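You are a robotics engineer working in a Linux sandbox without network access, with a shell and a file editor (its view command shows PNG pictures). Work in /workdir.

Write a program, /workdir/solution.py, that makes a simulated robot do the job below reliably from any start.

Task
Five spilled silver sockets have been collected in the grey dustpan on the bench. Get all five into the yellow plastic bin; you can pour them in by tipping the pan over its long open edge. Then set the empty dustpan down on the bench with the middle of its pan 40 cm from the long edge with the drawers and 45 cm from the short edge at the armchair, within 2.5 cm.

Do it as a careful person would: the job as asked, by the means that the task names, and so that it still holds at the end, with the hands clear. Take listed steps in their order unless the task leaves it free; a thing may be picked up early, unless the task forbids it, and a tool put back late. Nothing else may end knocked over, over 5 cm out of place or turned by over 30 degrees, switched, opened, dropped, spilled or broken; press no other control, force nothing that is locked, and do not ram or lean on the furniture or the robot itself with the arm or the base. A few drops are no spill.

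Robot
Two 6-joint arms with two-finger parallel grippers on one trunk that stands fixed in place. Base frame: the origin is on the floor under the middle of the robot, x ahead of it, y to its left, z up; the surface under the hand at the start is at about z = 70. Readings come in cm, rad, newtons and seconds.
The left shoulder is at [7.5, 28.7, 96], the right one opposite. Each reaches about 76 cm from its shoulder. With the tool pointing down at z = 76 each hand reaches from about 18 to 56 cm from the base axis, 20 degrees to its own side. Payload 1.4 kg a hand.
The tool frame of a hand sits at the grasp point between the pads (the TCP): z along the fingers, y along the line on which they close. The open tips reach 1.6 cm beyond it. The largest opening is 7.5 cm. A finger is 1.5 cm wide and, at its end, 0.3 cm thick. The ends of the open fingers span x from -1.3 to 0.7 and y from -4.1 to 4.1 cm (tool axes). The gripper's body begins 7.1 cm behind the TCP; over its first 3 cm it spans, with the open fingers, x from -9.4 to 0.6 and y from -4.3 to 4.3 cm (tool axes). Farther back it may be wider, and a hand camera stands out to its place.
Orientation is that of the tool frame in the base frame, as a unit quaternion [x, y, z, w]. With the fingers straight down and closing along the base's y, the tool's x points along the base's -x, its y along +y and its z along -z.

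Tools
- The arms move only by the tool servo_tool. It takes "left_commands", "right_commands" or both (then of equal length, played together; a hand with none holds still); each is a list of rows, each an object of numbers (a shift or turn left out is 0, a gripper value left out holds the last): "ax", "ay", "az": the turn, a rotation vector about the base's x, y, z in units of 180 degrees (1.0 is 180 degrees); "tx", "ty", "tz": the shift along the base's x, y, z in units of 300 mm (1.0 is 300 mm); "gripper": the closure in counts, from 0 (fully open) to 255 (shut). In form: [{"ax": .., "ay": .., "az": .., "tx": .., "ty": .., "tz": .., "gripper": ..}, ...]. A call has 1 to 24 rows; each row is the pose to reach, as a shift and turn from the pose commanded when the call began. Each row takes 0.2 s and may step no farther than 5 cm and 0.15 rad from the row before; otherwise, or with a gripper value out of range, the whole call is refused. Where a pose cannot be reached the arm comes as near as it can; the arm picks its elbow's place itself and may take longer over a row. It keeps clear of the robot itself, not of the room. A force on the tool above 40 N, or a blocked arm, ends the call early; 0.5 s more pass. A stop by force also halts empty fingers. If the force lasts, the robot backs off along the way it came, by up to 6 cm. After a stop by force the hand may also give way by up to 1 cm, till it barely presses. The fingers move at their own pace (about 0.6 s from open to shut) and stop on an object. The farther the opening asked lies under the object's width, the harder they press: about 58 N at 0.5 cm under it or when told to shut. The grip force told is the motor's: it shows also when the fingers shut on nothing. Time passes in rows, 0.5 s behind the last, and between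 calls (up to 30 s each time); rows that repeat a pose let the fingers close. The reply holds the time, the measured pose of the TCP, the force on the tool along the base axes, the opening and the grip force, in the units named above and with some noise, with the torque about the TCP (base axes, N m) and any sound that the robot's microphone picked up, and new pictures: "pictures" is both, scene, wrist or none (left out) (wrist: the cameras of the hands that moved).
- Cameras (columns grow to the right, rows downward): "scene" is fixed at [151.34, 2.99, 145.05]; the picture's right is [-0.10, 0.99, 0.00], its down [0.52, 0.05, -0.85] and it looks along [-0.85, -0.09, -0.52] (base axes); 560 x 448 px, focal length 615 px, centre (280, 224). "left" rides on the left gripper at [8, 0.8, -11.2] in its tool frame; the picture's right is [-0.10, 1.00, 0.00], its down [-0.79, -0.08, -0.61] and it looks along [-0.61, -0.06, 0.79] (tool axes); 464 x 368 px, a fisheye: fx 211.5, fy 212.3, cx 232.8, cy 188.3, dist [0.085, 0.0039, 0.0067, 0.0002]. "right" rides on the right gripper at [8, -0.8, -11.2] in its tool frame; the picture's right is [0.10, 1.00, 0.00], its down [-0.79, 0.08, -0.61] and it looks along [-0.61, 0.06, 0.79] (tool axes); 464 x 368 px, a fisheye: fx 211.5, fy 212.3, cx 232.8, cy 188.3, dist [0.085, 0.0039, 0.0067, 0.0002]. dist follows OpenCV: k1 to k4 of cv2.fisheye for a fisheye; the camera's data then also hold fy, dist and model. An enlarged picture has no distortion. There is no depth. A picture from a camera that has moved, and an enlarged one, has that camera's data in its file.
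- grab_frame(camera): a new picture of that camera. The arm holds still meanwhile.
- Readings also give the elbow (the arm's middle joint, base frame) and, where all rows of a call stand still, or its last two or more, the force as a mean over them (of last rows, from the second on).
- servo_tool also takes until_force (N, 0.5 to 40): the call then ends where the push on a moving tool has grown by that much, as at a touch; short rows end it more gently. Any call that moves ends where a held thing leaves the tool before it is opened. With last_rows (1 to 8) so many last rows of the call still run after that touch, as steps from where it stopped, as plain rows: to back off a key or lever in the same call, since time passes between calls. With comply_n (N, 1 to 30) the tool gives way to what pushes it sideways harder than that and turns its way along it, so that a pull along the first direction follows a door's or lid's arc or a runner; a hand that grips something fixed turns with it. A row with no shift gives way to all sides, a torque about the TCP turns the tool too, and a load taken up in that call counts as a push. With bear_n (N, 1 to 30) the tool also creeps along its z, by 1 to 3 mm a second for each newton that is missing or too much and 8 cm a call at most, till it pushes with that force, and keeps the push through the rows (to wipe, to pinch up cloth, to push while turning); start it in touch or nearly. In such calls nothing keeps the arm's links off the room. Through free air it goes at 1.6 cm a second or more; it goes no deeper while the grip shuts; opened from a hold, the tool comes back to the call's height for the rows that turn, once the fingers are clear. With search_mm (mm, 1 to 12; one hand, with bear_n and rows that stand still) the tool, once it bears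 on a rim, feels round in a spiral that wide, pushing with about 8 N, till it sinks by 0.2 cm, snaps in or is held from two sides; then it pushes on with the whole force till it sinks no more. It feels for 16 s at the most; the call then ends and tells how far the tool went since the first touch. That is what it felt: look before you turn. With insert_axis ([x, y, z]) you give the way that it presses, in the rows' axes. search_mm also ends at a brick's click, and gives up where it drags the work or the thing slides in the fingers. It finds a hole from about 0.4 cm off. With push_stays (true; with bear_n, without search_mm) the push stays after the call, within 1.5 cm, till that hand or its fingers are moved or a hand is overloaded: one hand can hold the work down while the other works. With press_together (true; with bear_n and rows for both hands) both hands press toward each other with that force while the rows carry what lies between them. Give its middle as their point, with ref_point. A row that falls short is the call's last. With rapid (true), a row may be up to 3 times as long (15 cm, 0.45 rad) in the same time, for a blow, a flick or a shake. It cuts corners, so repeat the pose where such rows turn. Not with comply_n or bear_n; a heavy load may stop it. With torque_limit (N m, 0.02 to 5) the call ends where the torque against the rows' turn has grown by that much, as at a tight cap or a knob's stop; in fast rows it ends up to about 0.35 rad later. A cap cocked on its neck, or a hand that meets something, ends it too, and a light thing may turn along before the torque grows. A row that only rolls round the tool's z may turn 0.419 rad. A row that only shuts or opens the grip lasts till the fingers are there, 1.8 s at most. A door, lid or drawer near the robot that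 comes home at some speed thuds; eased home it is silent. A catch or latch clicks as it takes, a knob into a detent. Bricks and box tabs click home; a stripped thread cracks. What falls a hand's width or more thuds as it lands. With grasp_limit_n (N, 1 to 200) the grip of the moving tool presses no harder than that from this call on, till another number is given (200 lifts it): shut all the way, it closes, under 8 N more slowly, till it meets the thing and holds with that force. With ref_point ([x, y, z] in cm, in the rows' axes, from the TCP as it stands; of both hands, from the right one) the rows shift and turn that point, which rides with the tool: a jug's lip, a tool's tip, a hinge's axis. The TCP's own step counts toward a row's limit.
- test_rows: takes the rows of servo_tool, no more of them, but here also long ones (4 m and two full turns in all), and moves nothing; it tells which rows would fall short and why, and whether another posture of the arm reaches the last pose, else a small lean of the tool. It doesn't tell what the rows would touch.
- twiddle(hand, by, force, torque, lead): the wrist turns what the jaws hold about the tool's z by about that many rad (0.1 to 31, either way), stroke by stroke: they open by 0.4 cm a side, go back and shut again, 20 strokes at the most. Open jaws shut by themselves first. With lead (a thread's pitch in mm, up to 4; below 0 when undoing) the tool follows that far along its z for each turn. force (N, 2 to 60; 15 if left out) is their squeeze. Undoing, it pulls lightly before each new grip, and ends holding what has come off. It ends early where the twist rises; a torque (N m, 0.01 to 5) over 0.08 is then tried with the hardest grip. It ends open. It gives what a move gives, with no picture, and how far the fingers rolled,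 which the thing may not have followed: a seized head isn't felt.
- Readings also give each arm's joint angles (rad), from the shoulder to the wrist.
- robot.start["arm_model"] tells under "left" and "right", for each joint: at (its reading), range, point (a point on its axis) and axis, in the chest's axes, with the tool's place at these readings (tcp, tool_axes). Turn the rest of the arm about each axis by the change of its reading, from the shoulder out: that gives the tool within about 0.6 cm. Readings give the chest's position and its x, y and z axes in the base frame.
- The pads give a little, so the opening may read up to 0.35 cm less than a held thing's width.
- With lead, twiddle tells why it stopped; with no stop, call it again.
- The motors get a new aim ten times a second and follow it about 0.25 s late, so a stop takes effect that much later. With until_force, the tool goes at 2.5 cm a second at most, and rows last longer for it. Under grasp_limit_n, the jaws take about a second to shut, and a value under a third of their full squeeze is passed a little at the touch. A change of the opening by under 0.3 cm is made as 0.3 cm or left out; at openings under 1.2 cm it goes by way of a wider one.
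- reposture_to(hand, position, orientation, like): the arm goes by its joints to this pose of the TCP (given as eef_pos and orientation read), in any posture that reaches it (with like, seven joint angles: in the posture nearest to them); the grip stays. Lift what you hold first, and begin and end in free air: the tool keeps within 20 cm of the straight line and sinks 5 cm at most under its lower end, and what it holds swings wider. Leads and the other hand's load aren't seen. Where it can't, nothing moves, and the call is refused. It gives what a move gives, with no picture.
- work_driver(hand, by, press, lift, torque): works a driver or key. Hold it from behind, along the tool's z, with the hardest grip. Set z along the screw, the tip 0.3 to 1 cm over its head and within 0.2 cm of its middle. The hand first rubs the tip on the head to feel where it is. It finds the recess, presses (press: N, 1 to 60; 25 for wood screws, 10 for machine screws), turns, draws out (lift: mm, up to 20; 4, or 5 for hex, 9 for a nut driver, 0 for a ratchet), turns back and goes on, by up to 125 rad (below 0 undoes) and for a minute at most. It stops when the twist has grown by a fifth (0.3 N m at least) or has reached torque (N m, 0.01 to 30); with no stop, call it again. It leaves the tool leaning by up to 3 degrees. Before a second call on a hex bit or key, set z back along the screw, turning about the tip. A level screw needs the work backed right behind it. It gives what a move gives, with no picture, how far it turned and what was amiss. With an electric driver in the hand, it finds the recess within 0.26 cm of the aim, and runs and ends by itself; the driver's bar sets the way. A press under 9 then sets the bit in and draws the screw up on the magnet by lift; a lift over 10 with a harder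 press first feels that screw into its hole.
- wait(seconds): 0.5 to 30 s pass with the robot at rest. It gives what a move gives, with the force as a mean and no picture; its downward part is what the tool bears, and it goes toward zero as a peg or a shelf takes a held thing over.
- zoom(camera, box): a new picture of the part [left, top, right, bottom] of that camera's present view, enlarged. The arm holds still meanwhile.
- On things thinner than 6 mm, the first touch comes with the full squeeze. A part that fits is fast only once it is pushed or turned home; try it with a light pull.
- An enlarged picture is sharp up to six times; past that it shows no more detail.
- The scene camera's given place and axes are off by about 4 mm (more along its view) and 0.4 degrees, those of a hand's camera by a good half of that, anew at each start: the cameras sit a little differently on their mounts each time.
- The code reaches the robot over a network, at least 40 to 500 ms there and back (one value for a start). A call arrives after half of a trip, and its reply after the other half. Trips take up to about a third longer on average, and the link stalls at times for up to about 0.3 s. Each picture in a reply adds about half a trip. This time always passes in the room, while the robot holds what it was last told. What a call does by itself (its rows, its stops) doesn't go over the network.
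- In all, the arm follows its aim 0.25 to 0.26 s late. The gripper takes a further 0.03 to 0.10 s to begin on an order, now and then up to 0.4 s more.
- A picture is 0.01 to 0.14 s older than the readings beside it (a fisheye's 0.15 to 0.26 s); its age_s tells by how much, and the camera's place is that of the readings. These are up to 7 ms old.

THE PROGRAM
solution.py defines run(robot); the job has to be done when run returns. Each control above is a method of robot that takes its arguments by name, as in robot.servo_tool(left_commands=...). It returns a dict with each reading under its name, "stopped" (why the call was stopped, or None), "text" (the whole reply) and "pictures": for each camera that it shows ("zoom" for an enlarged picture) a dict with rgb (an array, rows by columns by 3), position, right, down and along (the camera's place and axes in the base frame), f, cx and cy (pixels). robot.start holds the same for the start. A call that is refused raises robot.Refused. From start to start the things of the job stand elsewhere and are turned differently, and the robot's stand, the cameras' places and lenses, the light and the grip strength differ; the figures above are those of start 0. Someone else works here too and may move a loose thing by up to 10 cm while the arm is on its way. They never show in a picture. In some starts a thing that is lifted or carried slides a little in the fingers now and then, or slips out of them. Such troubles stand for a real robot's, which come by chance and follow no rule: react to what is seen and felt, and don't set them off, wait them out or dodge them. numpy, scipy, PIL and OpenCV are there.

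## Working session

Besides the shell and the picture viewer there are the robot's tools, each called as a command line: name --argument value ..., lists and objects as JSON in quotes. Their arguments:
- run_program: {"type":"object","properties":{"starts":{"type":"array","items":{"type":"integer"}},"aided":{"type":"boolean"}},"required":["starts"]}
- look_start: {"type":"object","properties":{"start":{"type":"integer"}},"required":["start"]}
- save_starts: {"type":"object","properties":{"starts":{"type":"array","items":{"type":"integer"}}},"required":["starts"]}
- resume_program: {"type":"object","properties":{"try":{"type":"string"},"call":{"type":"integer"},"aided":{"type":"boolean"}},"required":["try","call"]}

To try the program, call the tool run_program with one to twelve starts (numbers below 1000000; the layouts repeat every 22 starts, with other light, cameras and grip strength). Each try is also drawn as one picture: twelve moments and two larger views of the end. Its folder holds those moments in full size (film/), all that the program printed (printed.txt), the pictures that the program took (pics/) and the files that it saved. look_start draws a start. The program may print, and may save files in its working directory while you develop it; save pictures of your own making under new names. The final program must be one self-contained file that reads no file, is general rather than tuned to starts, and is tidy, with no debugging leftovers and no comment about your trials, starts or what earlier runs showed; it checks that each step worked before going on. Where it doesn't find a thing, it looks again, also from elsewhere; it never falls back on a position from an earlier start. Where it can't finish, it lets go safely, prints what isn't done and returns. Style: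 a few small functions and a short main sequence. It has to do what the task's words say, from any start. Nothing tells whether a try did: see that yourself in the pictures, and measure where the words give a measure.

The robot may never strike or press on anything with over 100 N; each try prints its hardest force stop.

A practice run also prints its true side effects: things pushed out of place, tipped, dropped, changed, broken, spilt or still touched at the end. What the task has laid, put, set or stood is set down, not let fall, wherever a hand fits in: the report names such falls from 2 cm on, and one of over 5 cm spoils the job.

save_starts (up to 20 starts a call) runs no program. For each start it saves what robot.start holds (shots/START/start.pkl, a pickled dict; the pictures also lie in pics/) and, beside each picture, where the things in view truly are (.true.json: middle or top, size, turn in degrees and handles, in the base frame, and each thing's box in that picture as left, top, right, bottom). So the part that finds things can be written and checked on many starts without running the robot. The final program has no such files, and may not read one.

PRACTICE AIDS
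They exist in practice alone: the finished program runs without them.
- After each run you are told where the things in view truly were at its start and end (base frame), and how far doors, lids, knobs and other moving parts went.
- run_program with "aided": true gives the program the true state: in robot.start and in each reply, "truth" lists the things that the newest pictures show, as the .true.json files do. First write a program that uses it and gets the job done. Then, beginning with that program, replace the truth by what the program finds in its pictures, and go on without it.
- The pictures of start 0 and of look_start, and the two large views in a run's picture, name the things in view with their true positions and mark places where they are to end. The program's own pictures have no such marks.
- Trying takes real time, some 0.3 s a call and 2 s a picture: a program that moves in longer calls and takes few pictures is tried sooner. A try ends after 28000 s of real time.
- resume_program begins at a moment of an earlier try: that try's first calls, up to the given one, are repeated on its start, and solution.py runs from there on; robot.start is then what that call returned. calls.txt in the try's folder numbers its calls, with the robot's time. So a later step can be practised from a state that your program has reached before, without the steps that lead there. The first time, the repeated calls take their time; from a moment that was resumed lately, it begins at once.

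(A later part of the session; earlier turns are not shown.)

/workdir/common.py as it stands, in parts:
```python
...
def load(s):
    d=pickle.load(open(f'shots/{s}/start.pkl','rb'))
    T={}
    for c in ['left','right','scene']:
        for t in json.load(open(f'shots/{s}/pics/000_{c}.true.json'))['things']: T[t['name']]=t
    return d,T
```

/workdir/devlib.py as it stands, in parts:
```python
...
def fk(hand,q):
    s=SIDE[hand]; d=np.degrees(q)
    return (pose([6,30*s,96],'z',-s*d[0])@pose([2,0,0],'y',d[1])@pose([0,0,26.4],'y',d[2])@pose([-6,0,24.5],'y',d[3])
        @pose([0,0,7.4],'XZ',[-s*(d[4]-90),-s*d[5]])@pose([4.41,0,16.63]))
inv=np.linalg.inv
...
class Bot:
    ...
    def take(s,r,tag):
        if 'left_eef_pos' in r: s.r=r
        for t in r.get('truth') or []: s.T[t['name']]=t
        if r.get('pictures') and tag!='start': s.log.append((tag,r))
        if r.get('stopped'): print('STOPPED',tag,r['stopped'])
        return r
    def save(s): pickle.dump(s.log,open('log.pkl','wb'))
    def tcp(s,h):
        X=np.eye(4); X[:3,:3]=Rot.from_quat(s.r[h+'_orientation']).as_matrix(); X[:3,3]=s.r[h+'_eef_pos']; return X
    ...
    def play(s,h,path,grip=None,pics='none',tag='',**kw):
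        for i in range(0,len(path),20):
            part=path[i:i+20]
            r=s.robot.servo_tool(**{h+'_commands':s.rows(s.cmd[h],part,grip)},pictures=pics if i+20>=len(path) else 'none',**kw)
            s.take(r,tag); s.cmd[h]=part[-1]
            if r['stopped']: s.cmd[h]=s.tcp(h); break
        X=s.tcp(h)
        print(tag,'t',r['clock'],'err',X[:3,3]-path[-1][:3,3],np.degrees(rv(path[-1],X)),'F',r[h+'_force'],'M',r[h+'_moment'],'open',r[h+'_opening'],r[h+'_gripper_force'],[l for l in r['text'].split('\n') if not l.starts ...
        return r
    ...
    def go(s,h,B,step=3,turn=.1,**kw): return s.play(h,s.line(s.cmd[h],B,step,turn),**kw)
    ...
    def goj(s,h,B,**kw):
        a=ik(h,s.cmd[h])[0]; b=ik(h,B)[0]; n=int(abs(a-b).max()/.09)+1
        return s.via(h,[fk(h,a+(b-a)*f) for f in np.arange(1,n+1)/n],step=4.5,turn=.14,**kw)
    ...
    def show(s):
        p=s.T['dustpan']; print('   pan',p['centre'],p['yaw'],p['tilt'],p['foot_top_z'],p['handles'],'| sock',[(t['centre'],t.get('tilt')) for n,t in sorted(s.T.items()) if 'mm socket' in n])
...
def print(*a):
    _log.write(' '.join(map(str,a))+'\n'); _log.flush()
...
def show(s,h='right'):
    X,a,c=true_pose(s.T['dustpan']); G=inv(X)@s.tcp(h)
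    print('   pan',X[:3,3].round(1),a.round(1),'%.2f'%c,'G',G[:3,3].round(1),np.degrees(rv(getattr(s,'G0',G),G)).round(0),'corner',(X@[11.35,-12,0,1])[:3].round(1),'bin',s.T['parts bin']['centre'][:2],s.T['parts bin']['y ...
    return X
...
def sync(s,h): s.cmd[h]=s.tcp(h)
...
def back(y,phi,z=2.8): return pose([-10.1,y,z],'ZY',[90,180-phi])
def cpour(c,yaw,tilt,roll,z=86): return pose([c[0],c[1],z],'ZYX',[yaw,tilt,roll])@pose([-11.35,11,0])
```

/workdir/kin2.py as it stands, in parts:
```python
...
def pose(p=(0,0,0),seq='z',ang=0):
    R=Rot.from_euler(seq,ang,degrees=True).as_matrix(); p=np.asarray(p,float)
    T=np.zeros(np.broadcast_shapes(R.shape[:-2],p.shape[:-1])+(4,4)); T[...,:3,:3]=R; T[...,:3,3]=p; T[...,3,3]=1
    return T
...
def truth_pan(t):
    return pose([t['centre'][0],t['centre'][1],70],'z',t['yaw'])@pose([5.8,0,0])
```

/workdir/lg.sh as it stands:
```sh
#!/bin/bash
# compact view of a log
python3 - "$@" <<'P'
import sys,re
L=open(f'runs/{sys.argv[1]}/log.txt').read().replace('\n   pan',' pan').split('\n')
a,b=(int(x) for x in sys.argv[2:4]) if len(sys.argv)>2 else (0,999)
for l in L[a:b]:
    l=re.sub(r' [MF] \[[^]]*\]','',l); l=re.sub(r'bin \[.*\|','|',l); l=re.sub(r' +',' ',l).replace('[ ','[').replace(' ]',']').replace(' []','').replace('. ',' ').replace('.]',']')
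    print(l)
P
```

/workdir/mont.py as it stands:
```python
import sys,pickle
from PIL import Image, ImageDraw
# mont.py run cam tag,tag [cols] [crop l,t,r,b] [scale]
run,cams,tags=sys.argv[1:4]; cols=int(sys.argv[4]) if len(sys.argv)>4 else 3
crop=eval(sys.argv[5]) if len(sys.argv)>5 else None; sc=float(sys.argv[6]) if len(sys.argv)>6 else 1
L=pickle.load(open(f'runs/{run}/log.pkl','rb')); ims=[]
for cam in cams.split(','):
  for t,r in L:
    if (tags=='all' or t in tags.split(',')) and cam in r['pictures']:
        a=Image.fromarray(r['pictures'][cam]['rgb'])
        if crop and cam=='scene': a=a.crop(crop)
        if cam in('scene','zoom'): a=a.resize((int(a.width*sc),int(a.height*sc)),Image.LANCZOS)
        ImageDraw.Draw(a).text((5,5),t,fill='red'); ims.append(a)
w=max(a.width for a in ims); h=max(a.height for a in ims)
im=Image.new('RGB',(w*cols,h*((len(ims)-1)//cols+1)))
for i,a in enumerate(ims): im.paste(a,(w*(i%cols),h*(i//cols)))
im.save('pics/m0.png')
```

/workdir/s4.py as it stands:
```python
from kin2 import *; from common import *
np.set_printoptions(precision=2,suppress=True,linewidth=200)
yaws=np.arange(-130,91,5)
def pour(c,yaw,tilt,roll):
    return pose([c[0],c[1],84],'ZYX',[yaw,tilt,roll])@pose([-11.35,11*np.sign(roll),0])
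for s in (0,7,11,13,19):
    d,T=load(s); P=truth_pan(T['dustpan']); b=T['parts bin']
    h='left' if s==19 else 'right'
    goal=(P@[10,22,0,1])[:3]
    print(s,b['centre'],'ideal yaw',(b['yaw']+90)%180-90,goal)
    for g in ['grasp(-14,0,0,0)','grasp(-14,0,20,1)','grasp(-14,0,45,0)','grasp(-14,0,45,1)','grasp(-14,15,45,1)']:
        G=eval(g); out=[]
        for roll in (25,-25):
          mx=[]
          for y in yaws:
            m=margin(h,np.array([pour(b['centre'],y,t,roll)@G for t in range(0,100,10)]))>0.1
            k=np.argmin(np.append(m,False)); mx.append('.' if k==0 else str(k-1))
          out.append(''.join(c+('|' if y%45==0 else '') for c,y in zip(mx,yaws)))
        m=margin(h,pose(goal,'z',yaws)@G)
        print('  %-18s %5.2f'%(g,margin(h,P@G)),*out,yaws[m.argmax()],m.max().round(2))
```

```bash
cd /workdir; python3 -c "
import pickle
L=pickle.load(open('runs/008_start7/log.pkl','rb'))
print(L[1][1]['text']); print(list(L[1][1]))"; ./lg.sh 008_start1 0 9 | cut -c1-190
python3 - <<'E'
s=open('devlib.py').read()
s=s.replace("if not l.startswith(('left','right','chest','clock'))","if not l.startswith(('left_','right_','chest','clock')) and 'joints allow' not in l")
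open('devlib.py','w').write(s)
E
cat kin2.py devlib.py > /tmp/dl.py; cd /tmp; python3 -c "
from dl import *
import builtins
for t,r in pickle.load(open('/workdir/runs/007_start3/log.pkl','rb')):
    b=Bot(type('R',(),{'start':r})); b.G0=back(-7,35); b.show()
"; cut -c1-130 log.txt
```

```text
clock: 9.8
left_eef_pos: [27.08, 28.04, 100.93]
left_orientation: [0.256, 0.966, -0.005, 0.011]
left_force: [2.4, -1.7, 1.2]
left_moment: [-0.01, 0.05, 0.01]
left_opening: 7.5
left_gripper_force: 0.0
left_joint angles: [0.159, -0.089, 0.0, 1.791, 1.419, 1.559, -0.36]
left_elbow: [5.6, 30.1, 122.31]
right_eef_pos: [35.93, 9.64, 88.32]
right_orientation: [-0.64, 0.728, -0.02, 0.246]
right_force: [-0.4, -1.9, 0.9]
right_moment: [0.05, 0.06, -0.03]
right_opening: 6.0
right_gripper_force: 0.0
right_joint angles: [1.023, 0.646, 0.0, 1.407, 0.62, 1.751, -0.464]
right_elbow: [15.3, -14.69, 117.09]
right hand out of reach, approached as far as the arm can: row 1 (row 1: the arm would meet the other arm; short by 1.0 cm and 0.052 rad)
right joints allow a turn about the tool's z of: [2.618, 0.0]
chest position: [-0.03, 0.0, 96.0]
chest axes: [[1.0, 0.0, 0.0], [0.0, 1.0, 0.0], [0.0, 0.0, 1.0]]
['stopped', 'text', 'clock', 'left_eef_pos', 'left_orientation', 'left_force', 'left_moment', 'left_opening', 'left_gripper_force', 'left_joint angles', 'left_elbow', 'right_eef_pos', 'right_orientation', 'right_force', 'right_moment', 'right_opening', 'right_gripper_force', 'right_joint angles', 'right_elbow', 'right hand out of reach, approached as far as the arm can', "right joints allow a turn about the tool's z of", 'chest position', 'chest axes', 'truth', 'pictures']
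 pan [41 5.7 70] [-44.7 0 0] 0.00 G [-0.9 -20.7 31.7] [0 0 0] corner [40.6 -10.8 70] | sock [2 -4 2]u [-6 4 2]u [2 4 2]u [-2 0 2]u [-6 -4 2]u
left away t 2.7 err [0.04 -0.1 0.04] [0.17 0.41 0.09] open 7.5 0.0
pre t 8.5 err [0.1 -0 0.44] [0.54 0.35 -0.25] open 6.0 0.2 pan [41 5.7 70] [-44.7 0 0] 0.00 G [-12.5 1.5 14] [0 1 -1] corner [40.6 -10.8 70] | sock [2 -4 2]u [-6 4 2]u [2 4 2]u [-2 0 2]u [-6
pre t 9.4 err [0.12 -0.02 0.45] [0.64 0.3 -0.23] open 6.0 0.1 pan [41 5.7 70] [-44.7 0 0] 0.00 G [-12.5 1.5 14] [0 1 -1] corner [40.6 -10.8 70] | sock [2 -4 2]u [-6 4 2]u [2 4 2]u [-2 0 2]u 
near t 11.3 err [0.13 0.37 0.48] [-0.16 0.09 0.52] open 6.0 0.1
at t 12.3 err [-0.96 -0.68 1.63] [-0.35 -0.17 0.33] open 6.0 0.0 pan [41 5.7 70] [-44.7 0 0] 0.00 G [-14.2 -1.1 6.2] [-0 -0 0] corner [40.6 -10.8 70] | sock [2 -4 2]u [-6 4 2]u [2 4 2]u [-2 
shut t 14.4 err [-0.67 -0.26 2.1] [0.79 -1.53 0.37] open 3.06 56.5 pan [40.8 5.7 70] [-44.7 -0 -0] 0.01 G [-14.2 -0.5 6.6] [2 -1 0] corner [40.4 -10.8 70] | sock [2 -4 2]u [-6 4 2]u [2 4 2]u
lift t 16.5 err [-1.85 -1.37 -0.73] [-1.09 4.2 0.66] open 3.03 56.9 pan [41.6 7.9 70.5] [-34 2.4 -0] 0.00 G [-14.5 -0.1 6.9] [-5 -15 -10] corner [44.3 -8.4 70] | sock [2 -4 2]u [-6 4 2]u [2 
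lift2 t 20.1 err [-1.03 -0.26 -3.71] [-3.09 0.85 -0.05] open 2.99 57.1 pan [46.4 10.5 78.3] [-26.1 10.7 3.4] 0.00 G [-14.4 -0 7] [-7 -24 -18] corner [51 -5.1 75.5] | sock [2 -4 2]u [-6 4 2]u
   pan [44.6  2.1 70. ] [-45.  -0.   0.] 0.00 G [  1.4 -21.6  31.7] [-33.  13. -43.] corner [ 44.1 -14.4  70. ] bin [58.1, -20.4] 
   pan [44.6  2.1 70. ] [-45.  -0.   0.] 0.00 G [-10.1  -7.5   2.5] [-1. -0.  0.] corner [ 44.1 -14.4  70. ] bin [58.1, -20.4] 142
   pan [42.9  0.  73.5] [-44.2 -11.   -5.7] 0.00 G [-10.5  -7.3   3. ] [-1. -3.  1.] corner [ 42.5 -16.1  76.8] bin [58.1, -20.4] 
   pan [57.1 -6.2 88.8] [-44.6   2.3  -3.2] 0.00 G [-10.1  -7.3   2.5] [-1. -3.  1.] corner [ 56.8 -22.7  89. ] bin [58.1, -20.4] 
   pan [59.9 -9.3 95.1] [-43.9  31.9  -1.3] 0.00 G [-10.   -7.3   1.6] [ 1. -3.  1.] corner [ 58.7 -24.7  89.4] bin [58.1, -20.4] 
```

```bash
cd /workdir; sed -i "s/for g in \[.*\]:/for g in ['back(-7,30)','back(-7,40)','back(-7,50)','back(-5,40)','side(-6,20)','side(-6,20,flip=1)']:/; s/for roll in (25,-25)/for roll in (25,0)/" s4.py; sed -i '3i def side(x,phi,y=-12.1,flip=0): return pose([x,y,3],"y",180-phi)@pose(ang=180*flip)\ndef back(y,phi,flip=0): return pose([-10.1,y,3],"ZY",[90,180-phi])@pose(ang=180*flip)' s4.py; python3 s4.py
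cat > main.py <<'E'
def run(robot):
    b=Bot(robot); h='right'; b.show()
    b.goj('left',fk('left',[.25,-.6,1.65,1.3,1.25,.3]),tag='left away',pics='both')
    G=b.G0=back(-7,38,2.6)
    for i in range(2):
        P=truth_pan(b.T['dustpan'])
        b.goj(h,pose([2,1,8])@P@G,tag='pre',grip=100); b.show()
    P=truth_pan(b.T['dustpan'])
    b.sync(h); b.go(h,pose([0,0,4.5])@P@G,step=1.5,tag='near',pics='both'); b.show()
    P=truth_pan(b.T['dustpan'])
    b.sync(h); b.go(h,P@G,step=1,tag='at'); b.show()
    b.play(h,[b.cmd[h]]*4,grip=255,tag='shut',pics='both'); b.show()
    b.go(h,pose([2,1,8])@P@pose(seq='YX',ang=[-15,5])@G,step=.7,tag='lift'); b.show()
    b.sync(h); b.go(h,pose([3,0,19])@P@pose(seq='YX',ang=[-10,8])@G,step=1,tag='lift2',pics='both'); X=b.show()
    G=inv(X)@b.tcp(h)
    for t,r,z in ((-5,8,88),(-3,12,86),(-3,20,85.5),(-3,27,85),(5,27,85),(15,27,84),(20,27,83.5),(25,27,83),(30,27,83),(35,27,83),(40,27,83),(45,27,83)):
        c=b.T['parts bin']['centre']
        b.sync(h); b.go(h,cpour(c,-45,t,r,z)@G,step=1,turn=.03,tag=f'tilt{t}_{r}',pics='both' if t in (5,45) else 'none'); X=b.show()
        if t in (5,45): b.take(robot.grab_frame(camera='left'),f'tilt{t}_{r}')
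        if r<25 and r>5: G=inv(X)@b.tcp(h)
    b.save()
E
cat kin2.py devlib.py main.py > solution.py
```

```text
0 [61.7, -24.2, 76.2] ideal yaw 4.0 [63.63 14.18 70.  ]
  back(-7,30)         1.13 .......99|999999765|544332211|0........|.........| ........9|887655443|322221111|0........|.........| -20 -0.06
  back(-7,40)         0.94 ......999|999999998|665443210|.........|.........| ......999|998876554|333221110|.........|.........| -20 0.28
  back(-7,50)         0.79 .....9999|999999999|98765421.|.........|.........| .....9999|999987765|44332211.|.........|.........| -25 0.59
  back(-5,40)         1.04 ......999|999999987|655443211|.........|.........| .......99|998876554|433222111|.........|.........| -20 0.11
  side(-6,20)         0.27 .........|.87655444|333332222|2111100..|.........| .........|.33332222|222222222|11111000.|.........| -15 -0.32
  side(-6,20,flip=1)  0.79 .........|.76555544|3........|........0|.........| .........|..3333321|.........|........0|.........| -20 0.02
7 [61.9, -15.4, 76.2] ideal yaw -85.0 [67.23 17.68 70.  ]
  back(-7,30)         1.18 .........|.99999976|554433322|11.......|.........| .........|.98865544|333222111|100......|.........| -15 -0.56
  back(-7,40)         1.18 ........9|999999998|876544332|10.......|.........| .........|999988665|443322211|10.......|.........| -20 -0.22
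  back(-7,50)         0.96 .......99|999999999|988765432|1........|.........| .......99|999999876|654332211|0........|.........| -25 0.09
  back(-5,40)         1.18 .........|999999987|765544332|10.......|.........| .........|999988655|443322211|10.......|.........| -20 -0.39
  side(-6,20)         0.29 .........|..9765444|433333222|22111100.|.........| .........|...222222|222222222|211111000|.........| -15 -0.82
  side(-6,20,flip=1)  0.64 .........|....54444|442......|.........|.........| .........|....22222|20.......|.........|.........| -10 -0.29
11 [60.6, -13.4, 76.2] ideal yaw -40.0 [70.73 14.08 70.  ]
  back(-7,30)         1.21 .........|.99999987|655443322|110......|.........| .........|.99886554|433222211|110......|.........| -20 -0.63
  back(-7,40)         1.13 ........9|999999999|876654432|11.......|.........| .........|999998765|544332211|10.......|.........| -25 -0.29
  back(-7,50)         0.91 .......99|999999999|998876543|1........|.........| .......99|999999887|654433221|1........|.........| -30 0.02
  back(-5,40)         1.21 .........|999999998|776554432|21.......|.........| .........|999998765|544332221|110......|.........| -25 -0.46
  side(-6,20)         0.42 .........|...866554|443333322|222111100|.........| .........|....32222|222222222|221111100|.........| -15 -0.89
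  side(-6,20,flip=1)  0.75 .........|....55554|443......|.........|.........| .........|....22333|21.......|.........|.0.......| -10 -0.32
13 [66.1, -30.0, 76.2] ideal yaw -52.0 [70.73  7.08 70.  ]
  back(-7,30)         1.05 ........9|998665544|333221100|.........|.........| ........9|855443332|222111100|.........|.........| -25 -0.26
  back(-7,40)         0.86 ......999|999987665|54432210.|.........|.........| ......999|988655443|32221100.|.........|.........| -30 0.08
  back(-7,50)         0.72 .....9999|999999887|6654321..|.........|.........| .....9999|999876554|3322110..|.........|.........| -35 0.39
  back(-5,40)         0.96 .......99|999876655|44433210.|.........|.........| .......99|997554443|32221110.|.........|.........| -25 -0.09
  side(-6,20)         0.54 .........|544433333|332222211|11000....|.........| .........|.12222222|222211111|11000....|.........| -20 -0.52
  side(-6,20,flip=1)  0.66 .........|.23444442|.........|.........|.........| .........|..222220.|.........|.........|.........| -25 -0.1
19 [42.0, -10.6, 76.2] ideal yaw 62.0 [70.  5. 70.]
  back(-7,30)         0.69 999986655|44322110.|.........|.........|.........| 866544333|22211110.|.........|.........|.........| -75 0.33
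  back(-7,40)         0.53 999999976|5543211..|.........|.........|.........| 887655443|3222111..|.........|.........|.........| -80 0.67
  back(-7,50)         0.40 999999999|765431...|.........|.........|.........| 998776544|332211...|.........|.........|.........| -85 0.98
  back(-5,40)         0.61 999999876|5543221..|.........|.........|.........| 887655443|3222111..|.........|.........|.........| -80 0.5
  side(-6,20)         0.75 766554443|333322222|111100...|.........|.........| 333333222|222222222|111100...|.........|.........| -70 0.07
  side(-6,20,flip=1)  0.52 76655543.|.........|......0..|.........|.........| 33333210.|.........|......00.|.........|.........| -85 0.18
```

run_program --starts '[0,1,2,4,7,8,11,13]' --aided true

```text
start 0: the program ran to its end; ended at 42 s after 23 calls; force stops 0; side effects: dustpan tipped; dustpan is still touched; picture: runs/009_start0/film.png
truly, at the start (base frame, cm): 19 mm socket middle [39.6, 7.1, 71.8], turned -45.0 degrees; parts bin middle [61.7, -24.2, 76.2], turned 4.0 degrees; 17 mm socket middle [45.2, 7.1, 71.8], turned -45.0 degrees; 13 mm socket middle [39.6, 12.8, 71.7], turned -45.0 degrees; 10 mm socket middle [39.6, 1.4, 71.8], turned -45.0 degrees; 8 mm socket middle [33.9, 7.1, 71.7], turned -45.0 degrees; dustpan middle [36.9, 9.8, 73.2], turned -45.0 degrees; repair bench top top [79.2, 11.3, 70.0], turned -45.0 degrees; lever paddle middle [18.5, 32.6, 70.7], turned -45.0 degrees; steel parts dish middle [3.5, 31.8, 72.1], turned -45.0 degrees
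truly, at the end (base frame, cm): parts bin middle [61.8, -24.2, 76.2], turned 4.0 degrees; dustpan middle [64.0, -13.9, 100.1], turned -49.0 degrees; repair bench top top [79.2, 11.3, 70.0], turned -45.0 degrees; spray bottle trigger middle [85.6, -22.8, 92.5], turned to -0.0 degrees (shut 0.0, open 20.0); third castor wheel middle [25.1, 51.6, 124.5], turned to -0.0 degrees (shut 0.0, open 360.0); castor middle [24.9, 51.8, 122.9], turned -45.0 degrees; spare plate screw middle [76.8, -14.0, 70.4], turned -25.0 degrees; worn castor middle [54.1, 36.6, 122.9], turned -45.0 degrees; worn castor wheel middle [54.3, 36.4, 124.5], turned to -0.0 degrees (shut 0.0, open 360.0); spray bottle middle [87.7, -19.8, 83.5], turned 55.0 degrees; spare plate screw middle [80.1, -13.0, 70.4], turned 85.0 degrees; parts drawer middle [55.6, -10.8, 59.1], slid to 0.0 (shut 0.0, open 33.0); spare castor middle [89.0, -7.7, 72.4], turned -15.0 degrees; spare castor wheel middle [88.9, -9.4, 72.4], turned to -0.0 degrees (shut 0.0, open 360.0)
truly, parts that move: worn castor wheel turns from 0 (shut) to 360 (open) degrees: -0 at the start, -0 to -0 on the way, -0 at the end; tool drawer slides from 0 (shut) to 330 (open) mm: 0 at the start, 0 to 0 on the way, 0 at the end; parts drawer slides from 0 (shut) to 330 (open) mm: 0 at the start, 0 to 0 on the way, 0 at the end; third castor wheel turns from 0 (shut) to 360 (open) degrees: -0 at the start, -0 to -0 on the way, -0 at the end; spray bottle trigger turns from 0 (shut) to 20 (open) degrees: -0 at the start, -0 to -0 on the way, -0 at the end; spare castor wheel turns from 0 (shut) to 360 (open) degrees: -0 at the start, -0 to -0 on the way, -0 at the end

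start 1: the program ran to its end; ended at 43 s after 23 calls; force stops 0; side effects: dustpan tipped; dustpan is still touched; picture: runs/009_start1/film.png
truly, at the start (base frame, cm): 19 mm socket middle [39.6, 7.1, 71.8], turned -45.0 degrees; parts bin middle [62.0, -23.2, 76.2], turned -124.0 degrees; 17 mm socket middle [45.2, 7.1, 71.8], turned -45.0 degrees; 13 mm socket middle [39.6, 12.8, 71.7], turned -45.0 degrees; 10 mm socket middle [39.6, 1.4, 71.8], turned -45.0 degrees; 8 mm socket middle [33.9, 7.1, 71.7], turned -45.0 degrees; dustpan middle [36.9, 9.8, 73.2], turned -45.0 degrees; repair bench top top [79.2, 11.3, 70.0], turned -45.0 degrees; lever paddle middle [18.5, 32.6, 70.7], turned -45.0 degrees; worn castor middle [54.1, 36.6, 122.9], turned -45.0 degrees; worn castor wheel middle [54.3, 36.4, 124.5], turned to -0.0 degrees (shut 0.0, open 360.0)
truly, at the end (base frame, cm): 19 mm socket middle [65.7, -32.4, 71.5], turned 56.0 degrees; parts bin middle [62.1, -23.3, 76.2], turned -124.0 degrees; 17 mm socket middle [71.2, -23.9, 71.8], turned 94.0 degrees; 13 mm socket middle [64.2, -29.3, 71.2], turned -155.0 degrees; 10 mm socket middle [68.3, -32.4, 71.2], turned 151.0 degrees; 8 mm socket middle [61.5, -29.8, 71.2], turned -135.0 degrees; dustpan middle [63.8, -13.4, 101.2], turned -47.0 degrees; repair bench top top [79.2, 11.3, 70.0], turned -45.0 degrees; spray bottle trigger middle [85.6, -22.8, 92.5], turned to -0.0 degrees (shut 0.0, open 20.0); third castor wheel middle [25.1, 51.6, 124.5], turned to -0.0 degrees (shut 0.0, open 360.0); castor middle [24.9, 51.8, 122.9], turned -45.0 degrees; worn castor middle [54.1, 36.6, 122.9], turned -45.0 degrees; worn castor wheel middle [54.3, 36.4, 124.5], turned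 to -0.0 degrees (shut 0.0, open 360.0); spare plate screw middle [80.1, -13.0, 70.4], turned 85.0 degrees; spray bottle middle [87.7, -19.8, 83.5], turned 55.0 degrees; parts drawer middle [55.6, -10.8, 59.1], slid to 0.0 (shut 0.0, open 33.0)
truly, parts that move: worn castor wheel turns from 0 (shut) to 360 (open) degrees: -0 at the start, -0 to -0 on the way, -0 at the end; tool drawer slides from 0 (shut) to 330 (open) mm: 0 at the start, 0 to 0 on the way, 0 at the end; parts drawer slides from 0 (shut) to 330 (open) mm: 0 at the start, 0 to 0 on the way, 0 at the end; third castor wheel turns from 0 (shut) to 360 (open) degrees: -0 at the start, -0 to -0 on the way, -0 at the end; spray bottle trigger turns from 0 (shut) to 20 (open) degrees: -0 at the start, -0 to -0 on the way, -0 at the end; spare castor wheel turns from 0 (shut) to 360 (open) degrees: -0 at the start, -0 to -0 on the way, -0 at the end

start 2: the program ran to its end; ended at 50 s after 22 calls; force stops 0; side effects: dustpan tipped; dustpan is still touched; picture: runs/009_start2/film.png
truly, at the start (base frame, cm): 19 mm socket middle [39.6, 7.1, 71.8], turned -45.0 degrees; parts bin middle [59.0, -19.2, 76.2], turned -28.0 degrees; 17 mm socket middle [45.2, 7.1, 71.8], turned -45.0 degrees; 13 mm socket middle [39.6, 12.7, 71.7], turned -45.0 degrees; 10 mm socket middle [39.6, 1.4, 71.8], turned -45.0 degrees; 8 mm socket middle [33.9, 7.1, 71.7], turned -45.0 degrees; dustpan middle [36.9, 9.7, 73.2], turned -45.0 degrees; repair bench top top [79.2, 11.3, 70.0], turned -45.0 degrees; lever paddle middle [18.5, 32.6, 70.7], turned -45.0 degrees; worn castor middle [54.1, 36.6, 122.9], turned -45.0 degrees; worn castor wheel middle [54.3, 36.4, 124.5], turned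 to -0.0 degrees (shut 0.0, open 360.0); steel parts dish middle [3.5, 31.8, 72.1], turned -45.0 degrees
truly, at the end (base frame, cm): parts bin middle [59.1, -19.2, 76.2], turned -27.0 degrees; 8 mm socket middle [51.4, -21.7, 71.2], turned 147.0 degrees; dustpan middle [61.2, -8.9, 100.6], turned -47.0 degrees; repair bench top top [79.2, 11.3, 70.0], turned -45.0 degrees; third castor wheel middle [25.1, 51.6, 124.5], turned to -0.0 degrees (shut 0.0, open 360.0); castor middle [24.9, 51.8, 122.9], turned -45.0 degrees; spray bottle trigger middle [85.6, -22.8, 92.5], turned to -0.0 degrees (shut 0.0, open 20.0); worn castor middle [54.1, 36.6, 122.9], turned -45.0 degrees; worn castor wheel middle [54.3, 36.4, 124.5], turned to -0.0 degrees (shut 0.0, open 360.0); spare plate screw middle [76.8, -14.0, 70.4], turned -25.0 degrees; parts drawer middle [55.6, -10.8, 59.1], slid to 0.0 (shut 0.0, open 33.0); spare plate screw middle [80.1, -19.5, 70.4], turned -145.0 degrees; spray bottle middle [87.7, -19.8, 83.5], turned 55.0 degrees
truly, parts that move: worn castor wheel turns from 0 (shut) to 360 (open) degrees: -0 at the start, -0 to -0 on the way, -0 at the end; tool drawer slides from 0 (shut) to 330 (open) mm: 0 at the start, 0 to 0 on the way, 0 at the end; parts drawer slides from 0 (shut) to 330 (open) mm: 0 at the start, 0 to 0 on the way, 0 at the end; third castor wheel turns from 0 (shut) to 360 (open) degrees: -0 at the start, -0 to -0 on the way, -0 at the end; spray bottle trigger turns from 0 (shut) to 20 (open) degrees: -0 at the start, -0 to -0 on the way, -0 at the end

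start 4: the program ran to its end; ended at 40 s after 22 calls; force stops 0; side effects: dustpan tipped; dustpan is still touched; picture: runs/009_start4/film.png
truly, at the start (base frame, cm): 19 mm socket middle [43.1, 3.6, 71.8], turned -45.0 degrees; parts bin middle [61.2, -22.6, 76.2], turned -69.0 degrees; 17 mm socket middle [48.8, 3.6, 71.8], turned -45.0 degrees; 13 mm socket middle [43.1, 9.2, 71.7], turned -45.0 degrees; 10 mm socket middle [43.1, -2.1, 71.8], turned -45.0 degrees; 8 mm socket middle [37.5, 3.6, 71.7], turned -45.0 degrees; dustpan middle [40.5, 6.2, 73.2], turned -45.0 degrees; repair bench top top [82.7, 7.8, 70.0], turned -45.0 degrees; lever paddle middle [22.0, 29.1, 70.7], turned -45.0 degrees; steel parts dish middle [7.1, 28.3, 72.1], turned -45.0 degrees; tool drawer middle [21.4, 23.4, 59.1], slid to 0.0 (shut 0.0, open 33.0)
truly, at the end (base frame, cm): 19 mm socket middle [57.5, -27.3, 71.5], turned 139.0 degrees; parts bin middle [61.3, -22.7, 76.2], turned -69.0 degrees; 10 mm socket middle [66.4, -20.5, 71.2], turned -95.0 degrees; 8 mm socket middle [55.3, -20.6, 71.2], turned 20.0 degrees; dustpan middle [61.9, -11.7, 100.8], turned -44.0 degrees; repair bench top top [82.7, 7.8, 70.0], turned -45.0 degrees; castor middle [28.4, 48.3, 122.9], turned -45.0 degrees; third castor wheel middle [28.7, 48.0, 124.5], turned to -0.0 degrees (shut 0.0, open 360.0); worn castor middle [57.6, 33.1, 122.9], turned -45.0 degrees; worn castor wheel middle [57.9, 32.9, 124.5], turned to -0.0 degrees (shut 0.0, open 360.0); spray bottle trigger middle [89.1, -26.3, 92.5], turned to -0.0 degrees (shut 0.0, open 20.0); spare plate screw middle [80.3, -17.5, 70.4], turned -25.0 degrees; parts drawer middle [59.2, -14.3, 59.1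], slid to 0.0 (shut 0.0, open 33.0); spare plate screw middle [83.6, -16.5, 70.4], turned 85.0 degrees; spare plate screw middle [83.6, -23.0, 70.4], turned -145.0 degrees
truly, parts that move: tool drawer slides from 0 (shut) to 330 (open) mm: 0 at the start, 0 to 0 on the way, 0 at the end; parts drawer slides from 0 (shut) to 330 (open) mm: 0 at the start, 0 to 0 on the way, 0 at the end; third castor wheel turns from 0 (shut) to 360 (open) degrees: -0 at the start, -0 to -0 on the way, -0 at the end; spray bottle trigger turns from 0 (shut) to 20 (open) degrees: -0 at the start, -0 to -0 on the way, -0 at the end; worn castor wheel turns from 0 (shut) to 360 (open) degrees: -0 at the start, -0 to -0 on the way, -0 at the end

start 7: the program ran to its end; ended at 40 s after 22 calls; force stops 0; side effects: dustpan tipped; dustpan is still touched; picture: runs/009_start7/film.png
truly, at the start (base frame, cm): 19 mm socket middle [43.1, 10.6, 71.8], turned -45.0 degrees; parts bin middle [61.9, -15.4, 76.2], turned -85.0 degrees; 17 mm socket middle [48.8, 10.6, 71.8], turned -45.0 degrees; 13 mm socket middle [43.1, 16.3, 71.7], turned -45.0 degrees; 10 mm socket middle [43.1, 5.0, 71.8], turned -45.0 degrees; 8 mm socket middle [37.5, 10.6, 71.7], turned -45.0 degrees; dustpan middle [40.5, 13.3, 73.2], turned -45.0 degrees; repair bench top top [82.7, 14.8, 70.0], turned -45.0 degrees; lever paddle middle [22.0, 36.2, 70.7], turned -45.0 degrees; steel parts dish middle [7.1, 35.4, 72.1], turned -45.0 degrees; worn castor middle [57.6, 40.2, 122.9], turned -45.0 degrees; worn castor wheel middle [57.9, 39.9, 124.5], turned to -0.0 degrees (shut 0.0, open 360.0)
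truly, at the end (base frame, cm): 19 mm socket middle [55.7, -14.6, 71.5], turned -171.0 degrees; parts bin middle [62.0, -15.5, 76.2], turned -85.0 degrees; 17 mm socket middle [56.5, -17.7, 71.4], turned -147.0 degrees; 13 mm socket middle [64.2, -20.8, 71.2], turned 6.0 degrees; dustpan middle [63.7, -5.2, 100.8], turned -46.0 degrees; repair bench top top [82.7, 14.8, 70.0], turned -45.0 degrees; third castor wheel middle [28.7, 55.1, 124.5], turned to -0.0 degrees (shut 0.0, open 360.0); castor middle [28.4, 55.4, 122.9], turned -45.0 degrees; spray bottle trigger middle [89.1, -19.3, 92.5], turned to -0.0 degrees (shut 0.0, open 20.0); spare plate screw middle [80.3, -10.5, 70.4], turned -25.0 degrees; parts drawer middle [59.2, -7.2, 59.1], slid to 0.0 (shut 0.0, open 33.0); worn castor middle [57.6, 40.2, 122.9], turned -45.0 degrees; spare plate screw middle [83.6, -9.5, 70.4], turned 85.0 degrees; worn castor wheel middle [57.9, 39.9, 124.5], turned to -0.0 degrees (shut 0.0, open 360.0); spray bottle middle [91.2, -16.3, 83.5], turned 55.0 degrees
truly, parts that move: worn castor wheel turns from 0 (shut) to 360 (open) degrees: -0 at the start, -0 to -0 on the way, -0 at the end; tool drawer slides from 0 (shut) to 330 (open) mm: 0 at the start, 0 to 0 on the way, 0 at the end; parts drawer slides from 0 (shut) to 330 (open) mm: 0 at the start, 0 to 0 on the way, 0 at the end; third castor wheel turns from 0 (shut) to 360 (open) degrees: -0 at the start, -0 to -0 on the way, -0 at the end; spray bottle trigger turns from 0 (shut) to 20 (open) degrees: -0 at the start, -0 to -0 on the way, -0 at the end

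start 8: the program ran to its end; ended at 39 s after 22 calls; force stops 0; side effects: dustpan tipped; dustpan is still touched; picture: runs/009_start8/film.png
truly, at the start (base frame, cm): 19 mm socket middle [43.1, 3.6, 71.8], turned -45.0 degrees; parts bin middle [59.3, -23.4, 76.2], turned -136.0 degrees; 17 mm socket middle [48.8, 3.6, 71.8], turned -45.0 degrees; 13 mm socket middle [43.1, 9.2, 71.7], turned -45.0 degrees; 10 mm socket middle [43.1, -2.1, 71.8], turned -45.0 degrees; 8 mm socket middle [37.5, 3.6, 71.7], turned -45.0 degrees; dustpan middle [40.5, 6.2, 73.2], turned -45.0 degrees; repair bench top top [82.7, 7.8, 70.0], turned -45.0 degrees; lever paddle middle [22.0, 29.1, 70.7], turned -45.0 degrees; tool drawer middle [21.4, 23.4, 59.1], slid to 0.0 (shut 0.0, open 33.0); castor middle [28.4, 48.3, 122.9], turned -45.0 degrees; third castor wheel middle [28.7, 48.0, 124.5], turned to -0.0 degrees (shut 0.0, open 360.0)
truly, at the end (base frame, cm): 19 mm socket middle [59.1, -31.1, 71.5], turned 67.0 degrees; parts bin middle [59.4, -23.4, 76.2], turned -136.0 degrees; 17 mm socket middle [68.1, -28.3, 71.4], turned 32.0 degrees; 13 mm socket middle [60.8, -29.3, 71.2], turned -106.0 degrees; 10 mm socket middle [61.4, -32.2, 71.2], turned -5.0 degrees; 8 mm socket middle [66.0, -28.6, 71.2], turned -165.0 degrees; dustpan middle [60.3, -12.1, 100.3], turned -44.0 degrees; repair bench top top [82.7, 7.8, 70.0], turned -45.0 degrees; third castor wheel middle [28.7, 48.0, 124.5], turned to -0.0 degrees (shut 0.0, open 360.0); castor middle [28.4, 48.3, 122.9], turned -45.0 degrees; worn castor middle [57.6, 33.1, 122.9], turned -45.0 degrees; worn castor wheel middle [57.9, 32.9, 124.5], turned to -0.0 degrees (shut 0.0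, open 360.0); spray bottle trigger middle [89.1, -26.3, 92.5], turned to -0.0 degrees (shut 0.0, open 20.0); spare plate screw middle [80.3, -17.5, 70.4], turned -25.0 degrees; parts drawer middle [59.2, -14.3, 59.1], slid to 0.0 (shut 0.0, open 33.0); spare plate screw middle [83.6, -16.5, 70.4], turned 85.0 degrees
truly, parts that move: tool drawer slides from 0 (shut) to 330 (open) mm: 0 at the start, 0 to 0 on the way, 0 at the end; third castor wheel turns from 0 (shut) to 360 (open) degrees: -0 at the start, -0 to -0 on the way, -0 at the end; worn castor wheel turns from 0 (shut) to 360 (open) degrees: -0 at the start, -0 to -0 on the way, -0 at the end; parts drawer slides from 0 (shut) to 330 (open) mm: 0 at the start, 0 to 0 on the way, 0 at the end; spray bottle trigger turns from 0 (shut) to 20 (open) degrees: -0 at the start, -0 to -0 on the way, -0 at the end

start 11: the program ran to its end; ended at 37 s after 22 calls; force stops 0; side effects: dustpan tipped; dustpan is still touched; picture: runs/009_start11/film.png
truly, at the start (base frame, cm): 19 mm socket middle [46.7, 7.1, 71.8], turned -45.0 degrees; parts bin middle [60.6, -13.4, 76.2], turned -40.0 degrees; 17 mm socket middle [52.3, 7.1, 71.8], turned -45.0 degrees; 13 mm socket middle [46.7, 12.7, 71.7], turned -45.0 degrees; 10 mm socket middle [46.7, 1.4, 71.8], turned -45.0 degrees; 8 mm socket middle [41.0, 7.1, 71.7], turned -45.0 degrees; dustpan middle [44.0, 9.7, 73.2], turned -45.0 degrees; repair bench top top [86.3, 11.3, 70.0], turned -45.0 degrees; lever paddle middle [25.6, 32.6, 70.7], turned -45.0 degrees; steel parts dish middle [10.6, 31.8, 72.1], turned -45.0 degrees; tool drawer middle [25.0, 26.9, 59.1], slid to 0.0 (shut 0.0, open 33.0)
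truly, at the end (base frame, cm): 19 mm socket middle [66.6, -13.5, 71.5], turned -59.0 degrees; parts bin middle [60.6, -13.4, 76.2], turned -40.0 degrees; 13 mm socket middle [60.0, -20.2, 71.2], turned 87.0 degrees; 10 mm socket middle [62.4, -15.9, 71.2], turned 123.0 degrees; dustpan middle [62.1, -3.0, 100.4], turned -46.0 degrees; repair bench top top [86.3, 11.3, 70.0], turned -45.0 degrees; castor middle [32.0, 51.8, 122.9], turned -45.0 degrees; third castor wheel middle [32.2, 51.6, 124.5], turned to -0.0 degrees (shut 0.0, open 360.0); parts drawer middle [62.7, -10.8, 59.1], slid to 0.0 (shut 0.0, open 33.0); worn castor middle [61.2, 36.6, 122.9], turned -45.0 degrees; worn castor wheel middle [61.4, 36.4, 124.5], turned to -0.0 degrees (shut 0.0, open 360.0); spare plate screw middle [83.8, -14.0, 70.4], turned -25.0 degrees; spray bottle trigger middle [92.6, -22.8, 92.5], turned to -0.0 degrees (shut 0.0, open 20.0)
truly, parts that move: tool drawer slides from 0 (shut) to 330 (open) mm: 0 at the start, 0 to 0 on the way, 0 at the end; parts drawer slides from 0 (shut) to 330 (open) mm: 0 at the start, 0 to 0 on the way, 0 at the end; third castor wheel turns from 0 (shut) to 360 (open) degrees: -0 at the start, -0 to -0 on the way, -0 at the end; worn castor wheel turns from 0 (shut) to 360 (open) degrees: -0 at the start, -0 to -0 on the way, -0 at the end; spray bottle trigger turns from 0 (shut) to 20 (open) degrees: -0 at the start, -0 to -0 on the way, -0 at the end

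start 13: the program ran to its end; ended at 40 s after 23 calls; force stops 0; side effects: dustpan tipped; dustpan is still touched; picture: runs/009_start13/film.png
truly, at the start (base frame, cm): 19 mm socket middle [46.7, 0.0, 71.8], turned -45.0 degrees; parts bin middle [66.1, -30.0, 76.2], turned 128.0 degrees; 17 mm socket middle [52.3, 0.0, 71.8], turned -45.0 degrees; 13 mm socket middle [46.7, 5.7, 71.7], turned -45.0 degrees; 10 mm socket middle [46.7, -5.6, 71.8], turned -45.0 degrees; 8 mm socket middle [41.0, 0.0, 71.7], turned -45.0 degrees; dustpan middle [44.0, 2.7, 73.2], turned -45.0 degrees; repair bench top top [86.3, 4.3, 70.0], turned -45.0 degrees; lever paddle middle [25.6, 25.6, 70.7], turned -45.0 degrees; steel parts dish middle [10.6, 24.8, 72.1], turned -45.0 degrees; castor middle [32.0, 44.8, 122.9], turned -45.0 degrees; third castor wheel middle [32.2, 44.5, 124.5], turned to -0.0 degrees (shut 0.0, open 360.0); tool drawer middle [25.0, 19.9, 59.1], slid to 0.0 (shut 0.0, open 33.0)
truly, at the end (base frame, cm): 19 mm socket middle [64.1, -35.2, 71.5], turned 110.0 degrees; parts bin middle [66.2, -30.1, 76.2], turned 128.0 degrees; 17 mm socket middle [70.7, -31.5, 71.4], turned 137.0 degrees; 13 mm socket middle [65.8, -29.0, 71.3], turned 69.0 degrees; dustpan middle [67.1, -18.8, 100.3], turned -44.0 degrees; repair bench top top [86.3, 4.3, 70.0], turned -45.0 degrees; castor middle [32.0, 44.8, 122.9], turned -45.0 degrees; third castor wheel middle [32.2, 44.5, 124.5], turned to -0.0 degrees (shut 0.0, open 360.0); spray bottle trigger middle [92.7, -29.8, 92.5], turned to -0.0 degrees (shut 0.0, open 20.0); worn castor middle [61.2, 29.6, 122.9], turned -45.0 degrees; worn castor wheel middle [61.4, 29.3, 124.5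], turned to -0.0 degrees (shut 0.0, open 360.0); spare plate screw middle [87.1, -20.0, 70.4], turned 85.0 degrees; parts drawer middle [62.7, -17.8, 59.1], slid to 0.0 (shut 0.0, open 33.0); spray bottle middle [94.8, -26.8, 83.5], turned 55.0 degrees
truly, parts that move: third castor wheel turns from 0 (shut) to 360 (open) degrees: -0 at the start, -0 to -0 on the way, -0 at the end; tool drawer slides from 0 (shut) to 330 (open) mm: 0 at the start, 0 to 0 on the way, 0 at the end; worn castor wheel turns from 0 (shut) to 360 (open) degrees: -0 at the start, -0 to -0 on the way, -0 at the end; parts drawer slides from 0 (shut) to 330 (open) mm: 0 at the start, 0 to 0 on the way, 0 at the end; spray bottle trigger turns from 0 (shut) to 20 (open) degrees: -0 at the start, -0 to -0 on the way, -0 at the end
```

```bash
cd /workdir; ./lg.sh 009_start0 4 30 | sed -E 's/ t [0-9.]+//' | cut -c1-260; for s in 1 2 4 7 8 11 13; do ./lg.sh 009_start$s 5 30 | grep -E '^(at|shut|lift2|tilt45)' | grep -oE 'G \[[^]]*\] \[[^]]*\]' | tr '\n' ' '; grep -o thud runs/009_start$s/log.txt | wc -l; done; python3 mont.py 009_start0 scene,right,left shut,tilt5_27,tilt45_27,"left away" 4 0,0,560,448 0.83
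```

```text
near err [-0.1 0.02 -0.05] [0.06 -0.06 0.43] open 4.6 0.0 pan [41 5.7 70] [-44.7 0 0] 0.00 G [-10.2 -7 7.1] [0 0 0] corner [40.6 -10.8 70] | sock [2 -4 2]u [-6 4 2]u [2 4 2]u [-2 0 2]u [-6 -4 2]u
at err [-0.05 0.04 0.45] [0.26 -0.33 0.18] open 4.6 0.1 pan [41 5.7 70] [-45 -0 -0] 0.00 G [-10.1 -7 3] [0 -0 0] corner [40.5 -10.8 70] | sock [2 -4 2]u [-6 4 2]u [2 4 2]u [-2 0 2]u [-6 -4 2]u
shut err [0.02 0.35 0.6] [0.94 -0.28 0.03] open 0.27 57.7 pan [42.4 4.9 70.4] [-44 -2.3 0.3] 0.01 G [-11.9 -7 3.3] [1 3 -1] corner [42.2 -11.6 70.8] | sock [2 -4 2]u [-6 4 2]u [2 4 2]u [-2 0 2]u [-6 -4 2]u
lift err [-1.72 -2 -3.26] [-4.18 5.06 0.93] open 0.27 57.9 pan [42.8 4.2 73.4] [-40.9 -16.8 2.3] 0.00 G [-11.5 -6.8 4.4] [-4 3 -1] corner [43.2 -12.1 76.2] | sock [-5 -2 1] [-9 4 1]u [-8 7 1] [-8 1 1] [-8 -3 1]
lift2 err [-0.07 0.46 -0.85] [-1.28 -0.22 -0.53] open 0.27 58.0 pan [44.7 5.6 87.6] [-43.3 -13.9 7.3] 0.00 G [-11 -6.7 4] [-0 3 -2] corner [44.9 -10.8 88.9] | sock [-6 -2 1] [-9 4 2]u [-8 7 1] [-8 1 2] [-8 -2 1]
tilt-5_8 err [-0.59 0.47 0.83] [2.12 1.67 -2.96] open 0.27 57.8 pan [60.2 -8.4 89] [-49.2 -0.4 8] 0.00 G [-10.6 -6.8 3.5] [-0 1 -1] corner [58.6 -24.8 87.4] | sock [-6 -2 1] [-9 4 2]u [-8 7 1] [-8 1 2] [-8 -2 1]
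tilt-3_12 err [-0.03 0.11 0.16] [0.41 0.7 0.03] open 0.27 58.0 pan [61 -8.5 87.5] [-45.2 -2 10.9] 0.00 G [-10.6 -6.7 3.5] [1 1 -1] corner [60.7 -24.9 85.6] | sock [-5 -2 1] [-9 4 2]u [-8 7 1] [-8 1 2] [-8 -2 1]
tilt-3_20 err [-0.05 -0.04 -1.59] [-1.2 2.01 0.03] open 0.27 58.1 pan [60.8 -8.8 86.4] [-44.9 -2 18.3] 0.00 G [-10.5 -6.6 3.8] [0 0 -1] corner [60.9 -24.9 83] | sock [-5 -2 1] [-9 4 2]u [-8 7 1] [-8 0 1] [-8 -2 1]
tilt-3_27 err [0.47 0.33 -0.06] [0.85 -0.17 -0.31] open 0.27 58.0 pan [60.9 -8.9 89.2] [-45.3 -2.3 28] 0.01 G [-10.6 -6.4 3.8] [-0 0 -1] corner [61.5 -24.6 84] | sock [-6 -11 1] [-8 -7 2]u [-5 -9 1] [-7 -9 2] [-9 -11 1]
tilt5_27 err [-0.02 -0.02 -0.22] [0.05 -0.69 -1.14] open 0.27 57.8 pan [60.9 -10.1 90.2] [-46.9 4.7 23.3] 0.00 G [-10.7 -6.6 3.9] [4 1 0] corner [60.3 -25.7 84.5] | sock [-6 -11 1] [-8 -7 2]u [-5 -9 1] [-7 -9 1] [-9 -10 1]
tilt15_27 err [0.22 0.07 0.34] [0.67 -0.11 -1.95] open 0.27 58.1 pan [61.9 -11 90.9] [-48.2 16 19.2] 0.00 G [-10.9 -6.8 3.8] [8 0 1] corner [60 -25.9 84] | sock [-6 -11 1] [-8 -7 2]u [-5 -9 1] [-7 -9 1] [-9 -12 -2]
tilt20_27 err [0.14 0.16 1.22] [0.78 -1.09 -0.65] open 0.27 58.1 pan [62.6 -11.2 92.5] [-47.1 20.2 20.8] 0.01 G [-10.9 -6.9 3.7] [7 1 1] corner [60.6 -25.5 84.6] | sock [-6 -11 1] [-8 -7 2]u [-3 -9 1] [-7 -9 1] [-9 -13 -4]
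tilt25_27 err [0.24 0.26 0.57] [0.67 -0.71 -0.6] open 0.27 58.1 ['heard: thud, thud, thud, thud'] pan [63.2 -11.6 92] [-47.1 26 19.7] 0.00 G [-11 -7 3.5] [8 0 1] corner [60.7 -25.5 83.4] | sock [26 -13 -6] [20 -16 -8] [24 -13 -7] [25 -16 -6] [-9 -13 -5]
tilt30_27 err [0.27 -0.11 0.35] [0.26 -1.26 -0.34] open 0.27 57.3 pan [64.1 -12.6 92.7] [-47.2 30.1 20.5] 0.00 G [-11.1 -7.1 3.5] [7 0 2] corner [61.1 -25.9 83.4] | sock [26 -13 -5] [20 -16 -8] [24 -13 -7] [25 -15 -5] [-9 -14 -6]
tilt35_27 err [0.17 -0 0.16] [0.02 0.13 -0.52] open 0.27 58.1 pan [64.6 -13.2 92.9] [-48.4 36 19] 0.00 G [-11 -7.2 3.4] [6 0 2] corner [60.6 -25.9 83.1] | sock [26 -12 -3] [21 -15 -7] [25 -12 -5] [26 -14 -3] [-8 -14 -8]
tilt40_27 err [0.12 0.14 0.13] [0.25 -0.18 -0.3] open 0.27 58.0 pan [65.2 -13.7 93.4] [-48.6 41.5 18.5] 0.00 G [-11 -7.3 3.2] [7 -0 3] corner [60.6 -25.7 83.1] | sock [27 -11 -2] [22 -15 -6] [25 -11 -4] [26 -14 -2] [-7 -15 -9]
tilt45_27 err [0.06 -0 0.01] [0.18 -0.42 -0.88] open 0.27 58.1 pan [65.9 -14.6 93.8] [-49.3 46.4 18.6] 0.00 G [-11 -7.5 3.1] [6 -0 2] corner [60.6 -25.8 83] | sock [26 -11 -1] [22 -14 -5] [25 -11 -3] [26 -13 -1] [-6 -16 -11]

G [-10.3 -6.9 2.9] [1 -0 -0] G [-11 -7 2.8] [1 -1 1] G [-10.2 -7 3.2] [1 -3 -0] G [-10.1 -7.1 1.6] [0 -3 2] 5
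G [-10.1 -7.3 2.3] [-0 -0 0] G [-10.5 -7.3 2.4] [-0 2 1] G [-10.1 -7 2.4] [0 1 0] G [-10.4 -7.5 2.7] [0 1 2] 5
G [-10.1 -7.3 2.4] [-0 -0 0] G [-9.6 -7.3 2.4] [-0 -1 -0] G [-9.1 -7.4 2.5] [-0 -2 -2] G [-9 -6.6 2] [2 -0 -3] 4
G [-10.1 -7.2 2.4] [-0 -0 -0] G [-10.5 -7.2 2.3] [-1 -1 1] G [-9.9 -7 2.5] [-1 -1 0] G [-10.1 -7.2 2.1] [-0 -1 2] 4
G [-10.1 -7.3 2.5] [-0 -0 0] G [-9.5 -7.3 2.4] [-0 2 -1] G [-9.4 -7.1 2.3] [-0 1 -1] G [-9.3 -6.9 2.9] [2 2 -3] 4
G [-10.1 -7.2 2.2] [-1 -0 0] G [-10.1 -7.3 2.3] [-1 1 0] G [-9.7 -6.9 2.3] [-0 0 0] G [-9.9 -7.1 2.5] [-0 0 1] 4
G [-10.1 -7.2 2.4] [-0 -0 0] G [-9.5 -7.1 2.4] [-0 -0 2] G [-9.2 -7 2.3] [1 -1 3] G [-9.2 -6.8 3.1] [2 0 1] 3
```

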